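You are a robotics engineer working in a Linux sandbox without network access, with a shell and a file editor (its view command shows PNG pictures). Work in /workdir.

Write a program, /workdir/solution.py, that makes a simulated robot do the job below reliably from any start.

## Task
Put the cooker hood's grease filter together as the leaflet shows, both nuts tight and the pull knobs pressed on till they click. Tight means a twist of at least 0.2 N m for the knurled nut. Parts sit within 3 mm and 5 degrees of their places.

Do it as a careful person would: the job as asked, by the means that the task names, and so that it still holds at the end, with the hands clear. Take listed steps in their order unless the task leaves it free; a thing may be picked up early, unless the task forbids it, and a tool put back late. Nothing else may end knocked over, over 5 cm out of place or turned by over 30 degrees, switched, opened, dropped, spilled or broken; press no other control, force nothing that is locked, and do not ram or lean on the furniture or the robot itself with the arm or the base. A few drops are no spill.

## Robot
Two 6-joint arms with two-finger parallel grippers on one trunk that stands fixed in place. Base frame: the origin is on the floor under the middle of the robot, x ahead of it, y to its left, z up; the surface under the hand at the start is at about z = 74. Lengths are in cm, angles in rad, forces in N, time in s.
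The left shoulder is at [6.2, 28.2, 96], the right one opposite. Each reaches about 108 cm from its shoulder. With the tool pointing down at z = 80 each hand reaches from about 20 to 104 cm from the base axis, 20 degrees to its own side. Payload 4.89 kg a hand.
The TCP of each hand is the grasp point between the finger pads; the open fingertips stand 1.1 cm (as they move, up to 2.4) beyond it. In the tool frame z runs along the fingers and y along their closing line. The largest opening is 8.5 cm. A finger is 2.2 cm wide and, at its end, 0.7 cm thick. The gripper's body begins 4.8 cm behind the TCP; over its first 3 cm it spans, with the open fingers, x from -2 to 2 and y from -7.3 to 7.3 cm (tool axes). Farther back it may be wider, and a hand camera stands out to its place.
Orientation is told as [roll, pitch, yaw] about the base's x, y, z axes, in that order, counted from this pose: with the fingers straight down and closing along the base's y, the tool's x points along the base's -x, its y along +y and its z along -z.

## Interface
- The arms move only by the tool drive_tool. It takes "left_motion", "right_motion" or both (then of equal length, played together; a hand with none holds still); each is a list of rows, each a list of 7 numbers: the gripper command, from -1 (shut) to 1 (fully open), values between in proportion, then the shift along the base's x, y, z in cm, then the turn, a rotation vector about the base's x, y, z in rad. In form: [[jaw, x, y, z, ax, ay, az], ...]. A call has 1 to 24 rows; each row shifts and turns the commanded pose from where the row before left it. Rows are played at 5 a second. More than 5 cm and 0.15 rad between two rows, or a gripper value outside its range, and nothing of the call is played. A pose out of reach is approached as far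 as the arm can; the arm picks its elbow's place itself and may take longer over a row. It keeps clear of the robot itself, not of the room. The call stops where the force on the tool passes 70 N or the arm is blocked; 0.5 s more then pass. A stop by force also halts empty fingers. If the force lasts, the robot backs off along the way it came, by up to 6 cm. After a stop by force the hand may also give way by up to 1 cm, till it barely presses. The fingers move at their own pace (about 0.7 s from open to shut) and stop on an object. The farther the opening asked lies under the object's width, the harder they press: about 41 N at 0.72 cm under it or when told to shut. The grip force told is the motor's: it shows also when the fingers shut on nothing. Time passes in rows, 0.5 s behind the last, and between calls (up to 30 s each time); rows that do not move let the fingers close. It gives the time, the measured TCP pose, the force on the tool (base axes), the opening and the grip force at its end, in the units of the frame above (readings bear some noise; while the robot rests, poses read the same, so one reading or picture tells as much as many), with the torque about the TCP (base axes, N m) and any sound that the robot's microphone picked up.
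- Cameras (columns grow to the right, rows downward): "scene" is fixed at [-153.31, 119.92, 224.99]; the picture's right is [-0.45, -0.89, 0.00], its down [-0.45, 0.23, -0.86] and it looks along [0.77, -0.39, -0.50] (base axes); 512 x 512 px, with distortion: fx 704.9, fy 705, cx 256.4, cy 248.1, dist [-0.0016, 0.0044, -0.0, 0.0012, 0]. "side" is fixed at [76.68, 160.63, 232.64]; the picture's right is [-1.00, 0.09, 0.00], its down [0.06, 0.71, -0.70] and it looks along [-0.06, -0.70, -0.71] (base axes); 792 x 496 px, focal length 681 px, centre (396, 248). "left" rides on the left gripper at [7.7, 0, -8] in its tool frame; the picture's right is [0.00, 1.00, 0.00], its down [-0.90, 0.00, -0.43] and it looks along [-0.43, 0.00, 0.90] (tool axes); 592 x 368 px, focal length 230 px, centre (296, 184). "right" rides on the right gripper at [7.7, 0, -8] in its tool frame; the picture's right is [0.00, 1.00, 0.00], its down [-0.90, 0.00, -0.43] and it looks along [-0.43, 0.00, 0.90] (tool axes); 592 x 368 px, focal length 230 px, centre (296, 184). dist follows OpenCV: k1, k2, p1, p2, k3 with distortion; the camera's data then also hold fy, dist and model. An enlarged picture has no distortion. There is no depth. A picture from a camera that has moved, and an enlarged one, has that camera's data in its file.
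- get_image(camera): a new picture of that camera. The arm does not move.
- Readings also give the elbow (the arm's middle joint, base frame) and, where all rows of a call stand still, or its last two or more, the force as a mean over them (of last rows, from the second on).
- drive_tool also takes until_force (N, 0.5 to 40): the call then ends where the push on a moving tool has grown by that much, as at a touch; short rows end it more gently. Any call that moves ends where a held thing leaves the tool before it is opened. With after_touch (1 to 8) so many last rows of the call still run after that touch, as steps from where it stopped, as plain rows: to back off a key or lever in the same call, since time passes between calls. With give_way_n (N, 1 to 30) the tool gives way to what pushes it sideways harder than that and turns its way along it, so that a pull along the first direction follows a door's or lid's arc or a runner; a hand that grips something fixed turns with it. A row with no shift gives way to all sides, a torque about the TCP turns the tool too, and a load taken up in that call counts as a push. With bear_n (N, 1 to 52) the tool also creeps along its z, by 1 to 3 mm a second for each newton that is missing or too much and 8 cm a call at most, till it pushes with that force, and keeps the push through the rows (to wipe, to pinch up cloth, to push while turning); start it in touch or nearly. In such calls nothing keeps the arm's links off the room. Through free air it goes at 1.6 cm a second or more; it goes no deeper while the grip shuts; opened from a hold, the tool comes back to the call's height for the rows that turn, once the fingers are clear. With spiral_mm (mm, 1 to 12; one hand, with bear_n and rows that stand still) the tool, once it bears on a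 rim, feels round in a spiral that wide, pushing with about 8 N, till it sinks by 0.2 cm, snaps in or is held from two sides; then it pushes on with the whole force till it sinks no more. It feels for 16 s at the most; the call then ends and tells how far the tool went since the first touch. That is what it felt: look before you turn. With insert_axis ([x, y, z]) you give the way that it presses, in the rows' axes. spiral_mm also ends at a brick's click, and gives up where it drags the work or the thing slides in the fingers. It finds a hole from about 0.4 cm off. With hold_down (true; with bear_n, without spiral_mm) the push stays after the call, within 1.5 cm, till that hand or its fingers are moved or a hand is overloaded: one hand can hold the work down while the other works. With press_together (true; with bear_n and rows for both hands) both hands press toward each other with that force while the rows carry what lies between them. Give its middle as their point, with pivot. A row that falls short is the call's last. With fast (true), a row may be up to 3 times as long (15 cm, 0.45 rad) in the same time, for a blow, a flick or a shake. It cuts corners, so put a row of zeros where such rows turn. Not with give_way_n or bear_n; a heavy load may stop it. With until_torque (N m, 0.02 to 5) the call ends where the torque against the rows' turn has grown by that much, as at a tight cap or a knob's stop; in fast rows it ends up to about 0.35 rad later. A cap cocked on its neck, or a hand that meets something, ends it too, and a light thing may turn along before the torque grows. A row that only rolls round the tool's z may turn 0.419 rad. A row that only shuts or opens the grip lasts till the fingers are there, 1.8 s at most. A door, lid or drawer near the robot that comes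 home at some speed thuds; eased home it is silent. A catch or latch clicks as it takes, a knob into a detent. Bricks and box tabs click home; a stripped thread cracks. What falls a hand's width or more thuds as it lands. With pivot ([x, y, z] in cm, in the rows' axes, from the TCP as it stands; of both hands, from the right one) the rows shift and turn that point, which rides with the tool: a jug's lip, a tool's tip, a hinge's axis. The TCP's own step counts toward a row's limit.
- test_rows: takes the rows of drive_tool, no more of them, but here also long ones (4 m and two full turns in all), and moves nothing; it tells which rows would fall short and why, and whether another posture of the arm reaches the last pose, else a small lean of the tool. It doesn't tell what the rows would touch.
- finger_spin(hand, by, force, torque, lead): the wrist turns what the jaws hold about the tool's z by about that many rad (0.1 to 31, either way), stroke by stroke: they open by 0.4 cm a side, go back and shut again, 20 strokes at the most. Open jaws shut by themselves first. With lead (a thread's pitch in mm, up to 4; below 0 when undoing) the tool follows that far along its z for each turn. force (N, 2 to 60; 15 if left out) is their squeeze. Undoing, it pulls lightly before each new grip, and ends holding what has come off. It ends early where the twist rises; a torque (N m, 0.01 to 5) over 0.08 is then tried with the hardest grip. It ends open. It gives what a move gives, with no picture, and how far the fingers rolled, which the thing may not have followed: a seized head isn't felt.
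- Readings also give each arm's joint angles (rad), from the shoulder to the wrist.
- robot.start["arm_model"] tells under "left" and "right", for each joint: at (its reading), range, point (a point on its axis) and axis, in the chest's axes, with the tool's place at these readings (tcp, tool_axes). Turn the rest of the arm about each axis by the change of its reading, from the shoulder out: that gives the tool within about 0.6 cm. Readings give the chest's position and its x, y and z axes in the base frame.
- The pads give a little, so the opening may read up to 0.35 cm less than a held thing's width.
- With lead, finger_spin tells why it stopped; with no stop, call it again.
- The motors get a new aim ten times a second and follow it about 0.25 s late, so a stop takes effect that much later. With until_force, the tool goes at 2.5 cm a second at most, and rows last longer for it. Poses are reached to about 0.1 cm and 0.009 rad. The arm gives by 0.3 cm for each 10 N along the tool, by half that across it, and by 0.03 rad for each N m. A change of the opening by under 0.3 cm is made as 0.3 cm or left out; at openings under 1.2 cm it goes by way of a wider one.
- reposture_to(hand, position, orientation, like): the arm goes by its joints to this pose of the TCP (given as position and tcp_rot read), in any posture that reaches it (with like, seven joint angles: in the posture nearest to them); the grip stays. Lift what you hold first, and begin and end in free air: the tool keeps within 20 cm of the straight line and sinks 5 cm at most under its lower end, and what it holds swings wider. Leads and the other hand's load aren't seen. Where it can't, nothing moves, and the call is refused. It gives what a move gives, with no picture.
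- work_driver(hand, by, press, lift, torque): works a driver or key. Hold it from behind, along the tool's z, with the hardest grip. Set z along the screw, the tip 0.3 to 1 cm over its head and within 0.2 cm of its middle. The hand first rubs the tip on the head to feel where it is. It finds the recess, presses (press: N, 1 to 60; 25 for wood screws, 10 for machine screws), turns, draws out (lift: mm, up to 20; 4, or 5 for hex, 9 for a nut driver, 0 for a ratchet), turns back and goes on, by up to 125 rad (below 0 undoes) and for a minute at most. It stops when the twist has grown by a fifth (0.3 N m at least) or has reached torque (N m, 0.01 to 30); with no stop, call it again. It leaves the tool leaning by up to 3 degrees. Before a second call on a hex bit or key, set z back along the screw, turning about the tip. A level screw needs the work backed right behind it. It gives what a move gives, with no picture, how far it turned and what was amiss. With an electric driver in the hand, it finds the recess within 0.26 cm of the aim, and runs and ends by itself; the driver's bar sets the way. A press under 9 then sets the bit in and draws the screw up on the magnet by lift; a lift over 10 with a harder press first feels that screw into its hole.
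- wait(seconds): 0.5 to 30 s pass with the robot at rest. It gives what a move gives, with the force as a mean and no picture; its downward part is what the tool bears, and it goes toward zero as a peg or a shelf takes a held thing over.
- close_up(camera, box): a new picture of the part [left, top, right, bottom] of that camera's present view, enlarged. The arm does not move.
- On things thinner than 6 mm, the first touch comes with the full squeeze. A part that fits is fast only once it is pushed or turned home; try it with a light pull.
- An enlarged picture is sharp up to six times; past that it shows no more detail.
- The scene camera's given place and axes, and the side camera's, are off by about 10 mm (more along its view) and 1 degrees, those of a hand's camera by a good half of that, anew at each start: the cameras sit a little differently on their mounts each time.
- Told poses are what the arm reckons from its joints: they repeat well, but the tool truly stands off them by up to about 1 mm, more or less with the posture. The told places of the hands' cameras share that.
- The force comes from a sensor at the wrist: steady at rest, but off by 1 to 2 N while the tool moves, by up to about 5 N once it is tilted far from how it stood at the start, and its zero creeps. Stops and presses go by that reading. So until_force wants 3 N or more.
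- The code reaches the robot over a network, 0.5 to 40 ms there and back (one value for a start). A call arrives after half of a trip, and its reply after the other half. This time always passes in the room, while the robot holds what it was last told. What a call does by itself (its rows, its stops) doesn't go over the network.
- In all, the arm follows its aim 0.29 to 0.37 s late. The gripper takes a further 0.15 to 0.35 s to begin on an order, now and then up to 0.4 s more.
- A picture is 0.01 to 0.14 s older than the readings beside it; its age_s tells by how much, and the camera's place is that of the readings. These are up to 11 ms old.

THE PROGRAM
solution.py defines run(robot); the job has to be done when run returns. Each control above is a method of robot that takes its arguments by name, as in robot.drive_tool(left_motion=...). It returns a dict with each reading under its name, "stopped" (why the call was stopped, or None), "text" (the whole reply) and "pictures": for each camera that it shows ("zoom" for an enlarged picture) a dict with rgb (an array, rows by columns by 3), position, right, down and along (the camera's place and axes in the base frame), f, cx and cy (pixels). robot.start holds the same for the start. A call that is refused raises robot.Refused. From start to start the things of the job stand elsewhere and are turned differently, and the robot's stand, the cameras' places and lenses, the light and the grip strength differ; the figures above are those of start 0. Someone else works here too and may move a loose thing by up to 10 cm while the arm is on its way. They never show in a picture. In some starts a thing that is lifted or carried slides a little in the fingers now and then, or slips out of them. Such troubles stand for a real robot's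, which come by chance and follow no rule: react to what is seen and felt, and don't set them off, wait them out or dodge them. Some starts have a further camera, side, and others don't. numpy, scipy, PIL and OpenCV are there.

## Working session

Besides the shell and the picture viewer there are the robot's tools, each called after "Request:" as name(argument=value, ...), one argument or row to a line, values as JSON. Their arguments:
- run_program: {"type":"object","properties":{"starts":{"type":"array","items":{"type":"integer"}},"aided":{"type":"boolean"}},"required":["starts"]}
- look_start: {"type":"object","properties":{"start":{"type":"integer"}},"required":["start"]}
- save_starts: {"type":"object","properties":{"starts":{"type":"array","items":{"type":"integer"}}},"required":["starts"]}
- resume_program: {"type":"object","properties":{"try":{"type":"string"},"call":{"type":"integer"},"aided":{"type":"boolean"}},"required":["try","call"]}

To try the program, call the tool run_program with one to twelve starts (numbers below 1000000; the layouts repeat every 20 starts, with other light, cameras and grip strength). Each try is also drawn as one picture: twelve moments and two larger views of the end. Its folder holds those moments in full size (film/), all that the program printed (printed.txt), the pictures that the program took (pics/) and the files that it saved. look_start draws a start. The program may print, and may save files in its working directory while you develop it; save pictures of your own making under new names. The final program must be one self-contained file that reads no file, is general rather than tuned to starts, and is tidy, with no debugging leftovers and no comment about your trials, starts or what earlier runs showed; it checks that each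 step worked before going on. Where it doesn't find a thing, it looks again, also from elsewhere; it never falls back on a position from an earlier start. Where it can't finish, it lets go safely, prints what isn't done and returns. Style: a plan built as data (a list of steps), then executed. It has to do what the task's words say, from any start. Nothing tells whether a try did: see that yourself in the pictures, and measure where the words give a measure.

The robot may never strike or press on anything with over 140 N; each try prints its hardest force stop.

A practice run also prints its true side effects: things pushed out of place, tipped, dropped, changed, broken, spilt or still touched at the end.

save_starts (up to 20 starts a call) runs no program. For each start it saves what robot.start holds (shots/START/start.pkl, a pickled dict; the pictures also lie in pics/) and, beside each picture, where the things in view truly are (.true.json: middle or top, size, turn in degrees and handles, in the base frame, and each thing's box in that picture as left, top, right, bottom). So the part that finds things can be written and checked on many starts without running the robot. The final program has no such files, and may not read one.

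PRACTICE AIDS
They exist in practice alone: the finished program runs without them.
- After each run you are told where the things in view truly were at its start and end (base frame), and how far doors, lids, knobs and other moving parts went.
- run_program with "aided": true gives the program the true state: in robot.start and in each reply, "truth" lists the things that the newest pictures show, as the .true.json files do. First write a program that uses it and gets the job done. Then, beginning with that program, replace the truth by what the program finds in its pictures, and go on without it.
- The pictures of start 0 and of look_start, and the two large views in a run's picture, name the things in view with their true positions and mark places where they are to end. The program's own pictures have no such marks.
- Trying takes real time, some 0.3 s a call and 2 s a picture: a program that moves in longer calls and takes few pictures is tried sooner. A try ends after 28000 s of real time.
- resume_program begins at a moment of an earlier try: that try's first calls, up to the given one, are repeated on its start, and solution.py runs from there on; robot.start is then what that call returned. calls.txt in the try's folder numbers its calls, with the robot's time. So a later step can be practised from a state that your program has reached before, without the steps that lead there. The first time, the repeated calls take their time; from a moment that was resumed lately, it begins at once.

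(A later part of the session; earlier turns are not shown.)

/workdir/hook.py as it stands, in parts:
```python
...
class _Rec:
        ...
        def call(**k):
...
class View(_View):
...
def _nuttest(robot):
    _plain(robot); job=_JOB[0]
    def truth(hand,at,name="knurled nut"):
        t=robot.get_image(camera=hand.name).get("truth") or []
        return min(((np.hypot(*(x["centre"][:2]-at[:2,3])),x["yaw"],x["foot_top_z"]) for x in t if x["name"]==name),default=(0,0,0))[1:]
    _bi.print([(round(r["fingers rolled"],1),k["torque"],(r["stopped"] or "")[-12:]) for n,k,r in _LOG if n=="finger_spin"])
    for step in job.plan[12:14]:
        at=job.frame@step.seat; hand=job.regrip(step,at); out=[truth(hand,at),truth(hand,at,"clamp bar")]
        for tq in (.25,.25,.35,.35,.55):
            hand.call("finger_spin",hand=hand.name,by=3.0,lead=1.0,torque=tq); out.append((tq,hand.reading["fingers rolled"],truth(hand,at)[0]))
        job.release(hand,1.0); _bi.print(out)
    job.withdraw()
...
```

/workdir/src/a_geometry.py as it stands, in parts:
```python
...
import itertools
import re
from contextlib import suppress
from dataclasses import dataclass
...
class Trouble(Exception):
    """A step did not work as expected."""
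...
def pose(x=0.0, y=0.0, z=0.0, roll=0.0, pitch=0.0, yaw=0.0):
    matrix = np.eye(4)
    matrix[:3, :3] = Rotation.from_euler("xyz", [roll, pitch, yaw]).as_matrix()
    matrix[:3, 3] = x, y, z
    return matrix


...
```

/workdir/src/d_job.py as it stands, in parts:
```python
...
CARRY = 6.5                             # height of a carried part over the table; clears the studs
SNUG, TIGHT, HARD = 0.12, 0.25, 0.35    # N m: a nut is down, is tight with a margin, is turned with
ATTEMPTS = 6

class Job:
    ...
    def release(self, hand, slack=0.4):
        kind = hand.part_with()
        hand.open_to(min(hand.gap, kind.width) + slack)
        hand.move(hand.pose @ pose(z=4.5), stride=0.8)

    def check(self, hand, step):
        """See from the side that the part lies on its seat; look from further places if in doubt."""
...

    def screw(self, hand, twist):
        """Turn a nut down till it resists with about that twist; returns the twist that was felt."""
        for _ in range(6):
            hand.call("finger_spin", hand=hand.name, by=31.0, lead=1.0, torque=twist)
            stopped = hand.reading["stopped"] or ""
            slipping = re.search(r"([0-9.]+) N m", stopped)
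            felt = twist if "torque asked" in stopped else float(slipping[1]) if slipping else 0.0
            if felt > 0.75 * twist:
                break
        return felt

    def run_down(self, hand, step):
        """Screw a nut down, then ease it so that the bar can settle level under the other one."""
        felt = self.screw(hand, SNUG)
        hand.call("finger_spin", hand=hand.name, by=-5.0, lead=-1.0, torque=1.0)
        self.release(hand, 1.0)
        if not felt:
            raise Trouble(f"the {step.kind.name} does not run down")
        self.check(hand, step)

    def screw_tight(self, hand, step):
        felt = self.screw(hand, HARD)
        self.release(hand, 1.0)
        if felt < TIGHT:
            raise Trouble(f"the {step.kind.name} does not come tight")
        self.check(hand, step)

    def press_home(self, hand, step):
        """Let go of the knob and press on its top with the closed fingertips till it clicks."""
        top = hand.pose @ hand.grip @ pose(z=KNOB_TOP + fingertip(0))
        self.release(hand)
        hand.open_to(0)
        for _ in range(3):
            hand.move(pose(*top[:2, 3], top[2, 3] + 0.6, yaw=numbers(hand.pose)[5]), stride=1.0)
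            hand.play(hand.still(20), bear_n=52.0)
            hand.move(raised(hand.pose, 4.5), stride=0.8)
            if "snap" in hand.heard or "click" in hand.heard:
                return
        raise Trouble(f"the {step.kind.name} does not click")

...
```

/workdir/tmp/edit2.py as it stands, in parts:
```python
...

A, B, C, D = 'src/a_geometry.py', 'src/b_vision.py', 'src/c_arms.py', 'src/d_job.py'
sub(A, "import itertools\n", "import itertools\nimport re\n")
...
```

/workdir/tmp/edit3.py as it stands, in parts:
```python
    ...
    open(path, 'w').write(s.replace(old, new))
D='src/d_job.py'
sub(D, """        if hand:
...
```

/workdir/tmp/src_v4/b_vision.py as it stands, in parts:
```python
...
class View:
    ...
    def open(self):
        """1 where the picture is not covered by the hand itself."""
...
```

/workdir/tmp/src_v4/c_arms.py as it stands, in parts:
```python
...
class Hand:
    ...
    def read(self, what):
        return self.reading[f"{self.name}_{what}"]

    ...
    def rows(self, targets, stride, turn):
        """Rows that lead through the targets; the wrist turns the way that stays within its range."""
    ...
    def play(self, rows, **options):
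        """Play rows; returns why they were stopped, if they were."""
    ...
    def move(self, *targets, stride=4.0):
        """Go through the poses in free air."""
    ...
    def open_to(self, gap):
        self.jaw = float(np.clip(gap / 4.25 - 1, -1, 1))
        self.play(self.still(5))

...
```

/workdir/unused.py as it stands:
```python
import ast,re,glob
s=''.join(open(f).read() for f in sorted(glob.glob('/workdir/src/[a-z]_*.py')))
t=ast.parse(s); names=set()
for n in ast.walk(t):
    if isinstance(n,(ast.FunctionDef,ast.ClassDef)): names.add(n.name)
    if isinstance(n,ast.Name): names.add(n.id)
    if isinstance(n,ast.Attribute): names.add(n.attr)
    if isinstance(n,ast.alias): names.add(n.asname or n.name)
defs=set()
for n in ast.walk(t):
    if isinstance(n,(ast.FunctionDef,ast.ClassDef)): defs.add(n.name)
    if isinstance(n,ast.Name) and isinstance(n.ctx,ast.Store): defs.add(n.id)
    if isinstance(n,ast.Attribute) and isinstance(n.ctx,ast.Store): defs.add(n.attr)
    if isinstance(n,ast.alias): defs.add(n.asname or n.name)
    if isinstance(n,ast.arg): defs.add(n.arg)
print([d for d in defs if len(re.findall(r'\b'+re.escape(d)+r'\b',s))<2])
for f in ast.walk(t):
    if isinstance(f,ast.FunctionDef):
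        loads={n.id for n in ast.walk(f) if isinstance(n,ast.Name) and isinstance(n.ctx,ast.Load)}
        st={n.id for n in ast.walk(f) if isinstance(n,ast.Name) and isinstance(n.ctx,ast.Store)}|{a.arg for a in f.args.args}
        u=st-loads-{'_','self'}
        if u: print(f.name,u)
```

```bash
cd /workdir; for s in 33 4; do echo == $s; grep -n "fingers rolled" runs/030_start$s/dev.txt | sed -E 's/<perform.*lambda>//; s/_nuttest<run[^ ]*//; s/the twist at the wrist rose to the torque asked for/ASKED/; s/fingers rolled/r/' | cut -d' ' -f1,2,4- | cut -c1-210 | sed -n '3,4p;7,13p'; done; grep -c . runs/030_start33/calls.txt
```

```text
== 33
507:507 t=863 r [74.99, -10.98, 80.2] [-0.012, -0.016, 0.435] gap 3.8 F [0.1, -0.3, -0.6] M [0.04, 0.01, 0.0] ASKED {'r': 7.54, 'strokes': 5} 
508:508 t=890 r [74.96, -10.98, 80.27] [-0.021, 0.012, 2.288] gap 3.8 F [0.0, -0.5, -0.6] M [0.08, 0.01, 0.0]  {'r': -4.992, 'strokes': 3} 
536:537 t=1095 r [71.64, 15.84, 80.28] [0.003, -0.016, -0.509] gap 3.8 F [0.0, -0.2, -0.6] M [0.01, 0.0, 0.0] ASKED {'r': 4.852, 'strokes': 4} 
553:554 t=1143 r [74.97, -10.97, 80.28] [-0.002, 0.003, 0.646] gap 3.84 F [0.5, -0.6, -0.3] M [0.07, 0.08, 0.0] ASKED {'r': 2.461, 'strokes': 4} 
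630:635 t=1281 r [74.8, -11.0, 80.27] [-0.002, -0.004, 0.12] gap 3.84 F [1.0, 0.1, -0.6] M [-0.02, 0.15, 0.0] ASKED {'r': 0.0, 'strokes': 2} 
631:637 t=1294 r [74.8, -11.0, 80.26] [-0.002, -0.004, 0.124] gap 3.84 F [0.3, 0.1, -0.5] M [-0.01, 0.06, 0.0] ASKED {'r': 0.0, 'strokes': 2} 
632:639 t=1306 r [74.79, -11.0, 80.25] [-0.002, -0.003, 0.098] gap 3.84 F [0.5, 0.3, -0.7] M [-0.05, 0.09, 0.0] ASKED {'r': 0.0, 'strokes': 2} 
633:641 t=1321 r [74.8, -10.91, 80.24] [0.002, -0.003, -0.464] gap 3.84 F [0.2, -0.2, -0.8] M [0.01, 0.04, 0.0] ASKED {'r': 0.454, 'strokes': 2} 
634:643 t=1349 r [74.85, -11.02, 80.15] [-0.002, 0.002, 0.239] gap 3.84 F [0.0, 0.2, -0.8] M [-0.04, 0.01, -0.01] ASKED {'r': 2.269, 'strokes': 4} 
== 4
421:409 t=716 r [59.68, -19.09, 80.65] [0.005, -0.005, 0.145] gap 3.84 F [0.1, -0.5, -0.7] M [0.08, 0.01, 0.0] ASKED {'r': 7.575, 'strokes': 5} 
422:410 t=742 r [59.7, -19.09, 80.77] [0.006, -0.004, 1.991] gap 3.8 F [-0.2, -0.9, 0.2] M [0.15, -0.03, 0.0]  {'r': -4.992, 'strokes': 3} 
449:438 t=943 r [63.53, 7.66, 80.53] [-0.009, 0.007, -1.016] gap 3.84 F [-1.1, -0.6, -0.2] M [0.09, -0.17, 0.01] ASKED {'r': 5.323, 'strokes': 4} 
466:455 t=1005 r [59.6, -19.03, 80.48] [-0.004, 0.0, -0.85] gap 3.84 F [-0.5, -1.1, -0.4] M [0.16, -0.08, 0.0] ASKED {'r': 3.473, 'strokes': 6} 
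542:535 t=1138 r [59.72, -19.13, 80.26] [0.002, -0.002, -0.305] gap 3.93 F [-0.6, -0.8, 0.1] M [0.12, -0.09, 0.0] ASKED {'r': 0.0, 'strokes': 2} 
543:537 t=1151 r [59.73, -19.13, 80.26] [0.002, -0.001, -0.366] gap 3.84 F [-0.6, -0.9, 0.5] M [0.13, -0.1, 0.0] ASKED {'r': 0.0, 'strokes': 2} 
544:539 t=1164 r [59.73, -19.15, 80.25] [0.0, -0.002, -0.475] gap 3.84 F [-1.1, -1.4, -0.3] M [0.22, -0.16, -0.01] ASKED {'r': 0.0, 'strokes': 2} 
545:541 t=1191 r [59.59, -19.11, 80.23] [-0.002, 0.0, -1.173] gap 3.84 F [-0.9, -1.1, -0.1] M [0.16, -0.16, 0.0] ASKED {'r': 2.513, 'strokes': 4} 
546:543 t=1210 r [59.58, -19.03, 80.19] [0.0, 0.004, -2.061] gap 3.84 F [-1.1, -0.9, -0.1] M [0.13, -0.17, -0.01]  {'r': 3.002, 'strokes': 2} 
675
```

```bash
cd /workdir; cat > tmp/edit4.py <<'EOF'
def sub(path, old, new):
    s = open(path).read()
    assert s.count(old) == 1, (path, old, s.count(old))
    open(path, 'w').write(s.replace(old, new))
A,D='src/a_geometry.py','src/d_job.py'
sub(A, "import re\n", "")
sub(D, """SNUG, TIGHT, HARD = 0.12, 0.25, 0.35    # N m: a nut is down, is tight with a margin, is turned with
""", """SNUG, TIGHT = 0.12, 0.26                # N m: a nut is down; it is tight, with a margin
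""")
old = open(D).read()
i, j = old.index("    def screw(self"), old.index("    def press_home(self")
new = '''    def screw(self, hand, twist):
        """Turn a nut down till it resists with a twist; the fingers end open."""
        for _ in range(6):
            hand.call("finger_spin", hand=hand.name, by=31.0, lead=1.0, torque=twist)
            if hand.reading["stopped"]:
                return
        raise Trouble("the nut does not run down")

    def run_down(self, hand, step):
        """Screw a nut down, then ease it so that the bar can settle level under the other one."""
        self.screw(hand, SNUG)
        hand.call("finger_spin", hand=hand.name, by=-5.0, lead=-1.0, torque=1.0)
        self.release(hand, 1.0)
        self.check(hand, step)

    def screw_tight(self, hand, step):
        """Screw a nut down, feel that it bears the twist, and turn on as far as the fingers can."""
        for _ in range(3):
            self.screw(hand, TIGHT)
            hand.open_to(step.kind.width + 1.2)
            hand.move(pose(*hand.pose[:3, 3], yaw=0.6))
            hand.open_to(0)
            if hand.play(hand.rows([hand.aim @ pose(yaw=-0.6)], 1.0, 0.05), until_torque=TIGHT):
                hand.play(hand.rows([hand.aim @ pose(yaw=-0.8)], 1.0, 0.07))
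                self.release(hand, 1.0)
                return self.check(hand, step)
        raise Trouble("the nut does not come tight")

'''
open(D, 'w').write(old[:i] + new + old[j:])
sub('hook.py', """        for tq in (.25,.25,.35,.35,.55):
            hand.call("finger_spin",hand=hand.name,by=3.0,lead=1.0,torque=tq); out.append((tq,hand.reading["fingers rolled"],truth(hand,at)[0]))
""", """        for tq in (.25,.25,-.2,-.25,-.3):
            hand.call("finger_spin",hand=hand.name,by=1.0*np.sign(tq),lead=1.0*np.sign(tq),torque=abs(tq)); out.append((tq,hand.reading["fingers rolled"],truth(hand,at)[0]))
""")
EOF
python3 tmp/edit4.py; python3 unused.py; python3 build.py "{'nuttest':1}"
```

```text
[]
1676 lines
```

Request:
run_program(
  starts=[33,4,14,29],
  aided=true,
)

```text
start 33: the program ran to its end; ended at 1522 s after 773 calls; force stops 0; side effects: none; picture: runs/031_start33/film.png
truly, at the start (base frame, cm): filter frame middle [73.4, 2.5, 76.4], turned 97.0 degrees; grease trough middle [58.1, 24.6, 74.7], turned -70.0 degrees; grease trough middle [58.4, 32.9, 74.7], turned -78.0 degrees; grease trough middle [61.0, 39.0, 74.7], turned -90.0 degrees; grease trough middle [76.3, 26.9, 74.7], turned -101.0 degrees; grease trough middle [74.9, 50.1, 74.7], turned 81.0 degrees; grease trough middle [90.9, 39.8, 74.7], turned 162.0 degrees; baffle middle [93.4, -29.8, 74.7], turned 111.0 degrees; baffle middle [66.9, -42.2, 74.7], turned 105.0 degrees; baffle middle [64.1, -23.9, 74.7], turned -173.0 degrees; baffle middle [82.0, -17.5, 74.7], turned -90.0 degrees; baffle middle [79.5, -22.5, 74.7], turned -90.0 degrees; clamp bar middle [55.9, 2.9, 75.0], turned 97.0 degrees; knurled nut middle [53.4, -21.3, 74.7],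 turned 131.0 degrees; pull knob middle [61.0, 45.4, 75.4], turned -31.0 degrees; knurled nut middle [79.7, -37.0, 74.7], turned 167.0 degrees
truly, at the end (base frame, cm): filter frame middle [73.3, 2.8, 76.4], turned 97.0 degrees; grease trough middle [72.7, 8.9, 75.1], turned -83.0 degrees; grease trough middle [73.1, 4.9, 75.1], turned -83.0 degrees; grease trough middle [73.6, 0.9, 75.1], turned -83.0 degrees; grease trough middle [72.1, 12.8, 75.1], turned -83.0 degrees; grease trough middle [74.4, -7.1, 75.1], turned 97.0 degrees; grease trough middle [74.0, -3.1, 75.1], turned 97.0 degrees; baffle middle [72.8, 6.8, 75.8], turned 97.0 degrees; baffle middle [72.4, 10.8, 75.8], turned 97.0 degrees; baffle middle [73.3, 2.8, 75.8], turned -83.0 degrees; baffle middle [74.3, -5.1, 75.8], turned -83.0 degrees; baffle middle [73.7, -1.2, 75.8], turned -83.0 degrees; clamp bar middle [73.3, 2.7, 77.5], turned 97.0 degrees; knurled nut middle [74.9, -10.6, 78.2], turned 117.0 degrees; pull knob middle [72.6, 8.7, 78.9], turned -25.0 degrees; knurled nut middle [71.7, 16.3, 78.2], turned 56.0 degrees
trough at +2: the trough slipped out of the fingers
trough at -10: the trough slipped out of the fingers
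The filter is assembled.
[(18.2, 0.12, ''), (15.7, 0.12, ''), (7.5, 0.12, 'ue asked for'), (-5.0, 1.0, ''), (18.0, 0.26, ''), (15.7, 0.26, ''), (4.7, 0.26, 'ue asked for'), (1.1, 0.26, 'ue asked for')]
[(102.0, [77.5, 78.9]), (97.0, [76.5, 78.5]), (0.25, 0.122, 102.0), (0.25, 0.0, 102.0), (-0.2, 0.0, 104.0), (-0.25, 0.0, 110.0), (-0.3, 0.0, 117.0)]
[(56.0, [77.5, 78.9]), (97.0, [76.5, 78.5]), (0.25, 0.0, 55.0), (0.25, 0.0, 55.0), (-0.2, 0.0, 56.0), (-0.25, 0.0, 56.0), (-0.3, 0.0, 56.0)]

start 4: the program ran to its end; ended at 1388 s after 669 calls; force stops 0; side effects: none; picture: runs/031_start4/film.png
truly, at the start (base frame, cm): filter frame middle [61.7, -5.8, 76.4], turned -98.0 degrees; grease trough middle [53.9, 17.4, 74.7], turned -84.0 degrees; grease trough middle [49.8, 23.9, 74.7], turned -98.0 degrees; grease trough middle [54.7, 33.3, 74.7], turned 85.0 degrees; grease trough middle [72.8, 36.4, 74.7], turned 180.0 degrees; grease trough middle [76.6, 24.0, 74.7], turned 104.0 degrees; grease trough middle [73.3, 15.2, 74.7], turned 90.0 degrees; baffle middle [49.0, -25.3, 74.7], turned -88.0 degrees; baffle middle [55.6, -44.8, 74.7], turned 164.0 degrees; baffle middle [45.9, -45.6, 74.7], turned 16.0 degrees; baffle middle [67.4, -25.5, 74.7], turned -83.0 degrees; baffle middle [67.9, -32.2, 74.7], turned -99.0 degrees; clamp bar middle [45.0, -3.0, 75.0], turned -84.0 degrees; knurled nut middle [62.4, -42.2, 74.7], turned 96.0 degrees; pull knob middle [42.3, 33.2, 75.4], turned -4.0 degrees; knurled nut middle [81.4, -35.0, 74.7], turned -112.0 degrees
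truly, at the end (base frame, cm): filter frame middle [61.7, -6.0, 76.4], turned -97.0 degrees; grease trough middle [62.5, 0.0, 75.1], turned -97.0 degrees; grease trough middle [62.0, -3.9, 75.1], turned -97.0 degrees; grease trough middle [60.9, -11.9, 75.1], turned 83.0 degrees; grease trough middle [60.4, -15.9, 75.1], turned -97.0 degrees; grease trough middle [61.5, -8.0, 75.1], turned 83.0 degrees; grease trough middle [63.0, 4.0, 75.1], turned 83.0 degrees; baffle middle [61.2, -10.0, 75.8], turned -97.0 degrees; baffle middle [62.2, -1.9, 75.8], turned 83.0 degrees; baffle middle [62.7, 2.0, 75.8], turned 83.0 degrees; baffle middle [60.7, -13.9, 75.8], turned -97.0 degrees; baffle middle [61.7, -6.0, 75.8], turned -97.0 degrees; clamp bar middle [61.7, -6.0, 77.5], turned -97.0 degrees; knurled nut middle [63.4, 7.4, 78.2], turned -22.0 degrees; pull knob middle [60.9, -12.0, 78.9], turned -12.0 degrees; knurled nut middle [60.0, -19.4, 78.2], turned 130.0 degrees
baffle at -4: the baffle is not where it was
The filter is assembled.
[(18.0, 0.12, ''), (15.7, 0.12, ''), (8.5, 0.12, 'ue asked for'), (-5.0, 1.0, ''), (17.6, 0.26, ''), (15.7, 0.26, ''), (5.3, 0.26, 'ue asked for'), (1.1, 0.26, 'ue asked for')]
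[(116.0, [77.5, 78.9]), (-98.0, [76.5, 78.5]), (0.25, 0.0, 116.0), (0.25, 0.0, 114.0), (-0.2, 0.0, 120.0), (-0.25, 0.0, 123.0), (-0.3, 0.0, 130.0)]
[(-23.0, [77.5, 78.9]), (-97.0, [76.5, 78.5]), (0.25, 0.0, -23.0), (0.25, 0.0, -23.0), (-0.2, 0.0, -23.0), (-0.25, 0.0, -22.0), (-0.3, 0.0, -22.0)]

start 14: the program ran to its end; ended at 1351 s after 608 calls; force stops 0; side effects: none; picture: runs/031_start14/film.png
truly, at the start (base frame, cm): filter frame middle [61.4, -4.5, 76.4], turned -88.0 degrees; grease trough middle [73.9, -0.4, 74.7], turned 4.0 degrees; grease trough middle [52.3, 22.2, 74.7], turned -95.0 degrees; grease trough middle [55.6, 40.3, 74.7], turned 91.0 degrees; grease trough middle [79.6, -4.1, 74.7], turned -180.0 degrees; grease trough middle [72.5, 15.9, 74.7], turned -83.0 degrees; grease trough middle [68.7, 23.4, 74.7], turned -94.0 degrees; baffle middle [52.3, -46.4, 74.7], turned 82.0 degrees; baffle middle [53.2, -32.6, 74.7], turned -77.0 degrees; baffle middle [53.0, -39.1, 74.7], turned -91.0 degrees; baffle middle [78.6, -24.1, 74.7], turned 82.0 degrees; baffle middle [74.8, -45.8, 74.7], turned -155.0 degrees; clamp bar middle [45.7, -7.5, 75.0], turned 85.0 degrees; knurled nut middle [74.7, -14.1, 74.7], turned -47.0 degrees; pull knob middle [50.9, 33.0, 75.4], turned -85.0 degrees; knurled nut middle [56.9, -25.4, 74.7], turned -168.0 degrees
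truly, at the end (base frame, cm): filter frame middle [61.5, -4.2, 76.4], turned -89.0 degrees; grease trough middle [61.4, 5.7, 75.1], turned 91.0 degrees; grease trough middle [61.7, -14.3, 75.1], turned 91.0 degrees; grease trough middle [61.4, 1.8, 75.1], turned 91.0 degrees; grease trough middle [61.4, -2.2, 75.1], turned -89.0 degrees; grease trough middle [61.7, -10.2, 75.1], turned -89.0 degrees; baffle middle [61.5, -0.3, 75.8], turned 91.0 degrees; baffle middle [61.7, -8.2, 75.8], turned -89.0 degrees; baffle middle [61.6, -4.3, 75.8], turned -89.0 degrees; baffle middle [61.7, -12.2, 75.8], turned 91.0 degrees; baffle middle [61.4, 3.8, 75.8], turned -89.0 degrees; clamp bar middle [61.5, -4.3, 77.5], turned 91.0 degrees; knurled nut middle [61.8, -17.7, 78.2], turned -72.0 degrees; pull knob middle [61.4, 1.7, 78.9], turned -83.0 degrees; knurled nut middle [61.3, 9.3, 78.2], turned 8.0 degrees; pull knob middle [61.6, -10.3, 78.9], turned 33.0 degrees
The filter is assembled.
[(18.2, 0.12, ''), (15.7, 0.12, ''), (7.5, 0.12, 'ue asked for'), (-5.0, 1.0, ''), (17.8, 0.26, ''), (15.7, 0.26, ''), (6.6, 0.26, 'ue asked for'), (1.5, 0.26, 'ue asked for')]
[(-85.0, [77.5, 78.9]), (91.0, [76.5, 78.5]), (0.25, 0.0, -85.0), (0.25, 0.0, -85.0), (-0.2, 0.0, -83.0), (-0.25, 0.0, -79.0), (-0.3, 0.0, -72.0)]
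[(7.0, [77.5, 78.9]), (91.0, [76.5, 78.5]), (0.25, 0.0, 7.0), (0.25, 0.0, 7.0), (-0.2, 0.0, 7.0), (-0.25, 0.0, 8.0), (-0.3, 0.0, 8.0)]

start 29: the program ran to its end; ended at 1451 s after 698 calls; force stops 0; side effects: none; picture: runs/031_start29/film.png
truly, at the start (base frame, cm): filter frame middle [57.5, 7.6, 76.4], turned -97.0 degrees; grease trough middle [37.9, 15.6, 74.7], turned -11.0 degrees; grease trough middle [52.0, 51.3, 74.7], turned -112.0 degrees; grease trough middle [72.3, 54.4, 74.7], turned 75.0 degrees; grease trough middle [68.6, 26.6, 74.7], turned -93.0 degrees; grease trough middle [53.5, 38.2, 74.7], turned 86.0 degrees; grease trough middle [82.4, 36.1, 74.7], turned 135.0 degrees; baffle middle [73.2, 3.0, 74.7], turned 18.0 degrees; baffle middle [56.9, -23.5, 74.7], turned -72.0 degrees; baffle middle [44.3, -36.9, 74.7], turned 153.0 degrees; baffle middle [60.8, -13.1, 74.7], turned -78.0 degrees; baffle middle [73.6, -36.1, 74.7], turned 2.0 degrees; clamp bar middle [43.3, 11.9, 75.0], turned 89.0 degrees; knurled nut middle [75.5, -24.0, 74.7], turned 89.0 degrees; pull knob middle [63.9, 46.6, 75.4], turned -9.0 degrees; knurled nut middle [41.2, -10.3, 74.7], turned -90.0 degrees
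truly, at the end (base frame, cm): filter frame middle [57.6, 7.8, 76.4], turned -97.0 degrees; grease trough middle [58.8, 17.8, 75.1], turned -97.0 degrees; grease trough middle [56.8, 1.9, 75.1], turned -97.0 degrees; grease trough middle [56.4, -2.1, 75.1], turned 83.0 degrees; grease trough middle [58.3, 13.8, 75.1], turned -97.0 degrees; grease trough middle [57.9, 9.8, 75.1], turned 83.0 degrees; grease trough middle [57.3, 5.9, 75.1], turned 83.0 degrees; baffle middle [56.6, -0.2, 75.8], turned 83.0 degrees; baffle middle [57.6, 7.8, 75.8], turned -97.0 degrees; baffle middle [58.0, 11.7, 75.8], turned 83.0 degrees; baffle middle [57.1, 3.8, 75.8], turned -97.0 degrees; baffle middle [58.6, 15.7, 75.8], turned 83.0 degrees; clamp bar middle [57.5, 7.8, 77.5], turned 83.0 degrees; knurled nut middle [59.2, 21.2, 78.2], turned -82.0 degrees; pull knob middle [58.3, 13.7, 78.9], turned -16.0 degrees; knurled nut middle [55.9, -5.6, 78.2], turned -103.0 degrees
trough at +2: the trough is not where it was
The filter is assembled.
[(17.8, 0.12, ''), (15.7, 0.12, ''), (7.6, 0.12, 'ue asked for'), (-5.0, 1.0, ''), (17.5, 0.26, ''), (15.7, 0.26, ''), (6.3, 0.26, 'ue asked for'), (1.0, 0.26, 'ue asked for')]
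[(-114.0, [77.5, 78.9]), (83.0, [76.5, 78.5]), (0.25, 0.0, -117.0), (0.25, 0.0, -119.0), (-0.2, 0.0, -113.0), (-0.25, 0.0, -109.0), (-0.3, 0.0, -103.0)]
[(-84.0, [77.5, 78.9]), (83.0, [76.5, 78.5]), (0.25, 0.0, -84.0), (0.25, 0.0, -84.0), (-0.2, 0.0, -83.0), (-0.25, 0.0, -83.0), (-0.3, 0.0, -82.0)]
```

```bash
cd /workdir; cp -r src tmp/src_v5; for s in 29 4 33; do echo == $s; grep -E " play<screw_tight" runs/031_start$s/dev.txt | sed -E 's/play<screw_tight[^ ]* //' | cut -c1-200; done; grep -n "PRINT The filter" -B1 runs/031_start29/dev.txt | cut -c1-100; grep "fingers rolled" runs/031_start29/dev.txt | sed -n '9p' | cut -c1-120
```

```text
== 29
551 t=1115 r [59.2, 21.24, 80.55] [0.0, -0.002, 0.581] gap 2.56 F [-0.5, -0.1, 0.1] M [0.09, -0.03, -0.14] stopped in row 3 (right hand): the torque grew by the amount asked; the commanded pose is now
552 t=1118 r [59.22, 21.24, 80.54] [-0.003, -0.003, -0.199] gap 2.52 F [0.5, -0.3, 0.0] M [0.16, -0.04, 0.36]   
573 t=1164 r [55.9, -5.56, 80.38] [0.0, 0.002, 0.581] gap 2.6 F [0.8, 0.0, 0.9] M [-0.13, -0.12, -0.21] stopped in row 3 (right hand): the torque grew by the amount asked; the commanded pose is now th
574 t=1167 r [55.91, -5.58, 80.37] [-0.002, 0.002, -0.204] gap 2.52 F [0.8, -0.3, 0.5] M [0.06, -0.05, 0.43]   
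== 4
529 t=1058 r [63.39, 7.43, 80.58] [0.003, 0.002, 0.574] gap 2.6 F [-0.9, -0.1, -0.1] M [0.04, -0.11, -0.22] stopped in row 3 (right hand): the torque grew by the amount asked; the commanded pose is no
530 t=1061 r [63.38, 7.44, 80.57] [0.002, 0.002, -0.207] gap 2.56 F [-1.2, -1.6, 0.5] M [0.1, -0.02, 0.42]   
551 t=1108 r [60.02, -19.34, 80.42] [0.0, 0.002, 0.314] gap 2.52 F [-1.0, -1.2, 0.0] M [0.2, -0.16, -0.27] stopped in row 8 (right hand): the torque grew by the amount asked; the commanded pose is now
552 t=1111 r [60.03, -19.37, 80.41] [-0.002, 0.002, -0.468] gap 2.56 F [-0.7, -0.9, -0.4] M [-0.04, -0.08, 0.36]   
== 33
630 t=1182 r [71.67, 16.3, 80.54] [0.002, 0.003, 0.585] gap 2.52 F [0.4, -0.1, -0.5] M [0.0, 0.09, -0.28] stopped in row 2 (right hand): the torque grew by the amount asked; the commanded pose is now 
631 t=1185 r [71.66, 16.32, 80.53] [0.0, 0.002, -0.201] gap 2.56 F [0.5, 0.3, -0.2] M [-0.01, 0.05, 0.15]   
652 t=1232 r [74.92, -10.53, 80.4] [-0.004, -0.002, 0.436] gap 2.52 F [0.4, -0.1, -0.8] M [0.02, 0.08, -0.24] stopped in row 5 (right hand): the torque grew by the amount asked; the commanded pose is 
653 t=1235 r [74.94, -10.57, 80.39] [-0.003, -0.002, -0.347] gap 2.6 F [-0.2, -0.5, -0.2] M [0.06, 0.03, 0.22]   
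641-645 t=1277 play<move<park<withdraw l [43.94, 48.0, 105.97] [0.001, 0.0, 0.0] gap 0.99 F [0.2, -0
642:PRINT The filter is assembled.
658 t=1303 _nuttest<run<<module><_run_code r [55.99, -5.57, 80.25] [-0.007, -0.002, -0.187] gap 3.84 F [0.4, -0.7, 0.5] 
```

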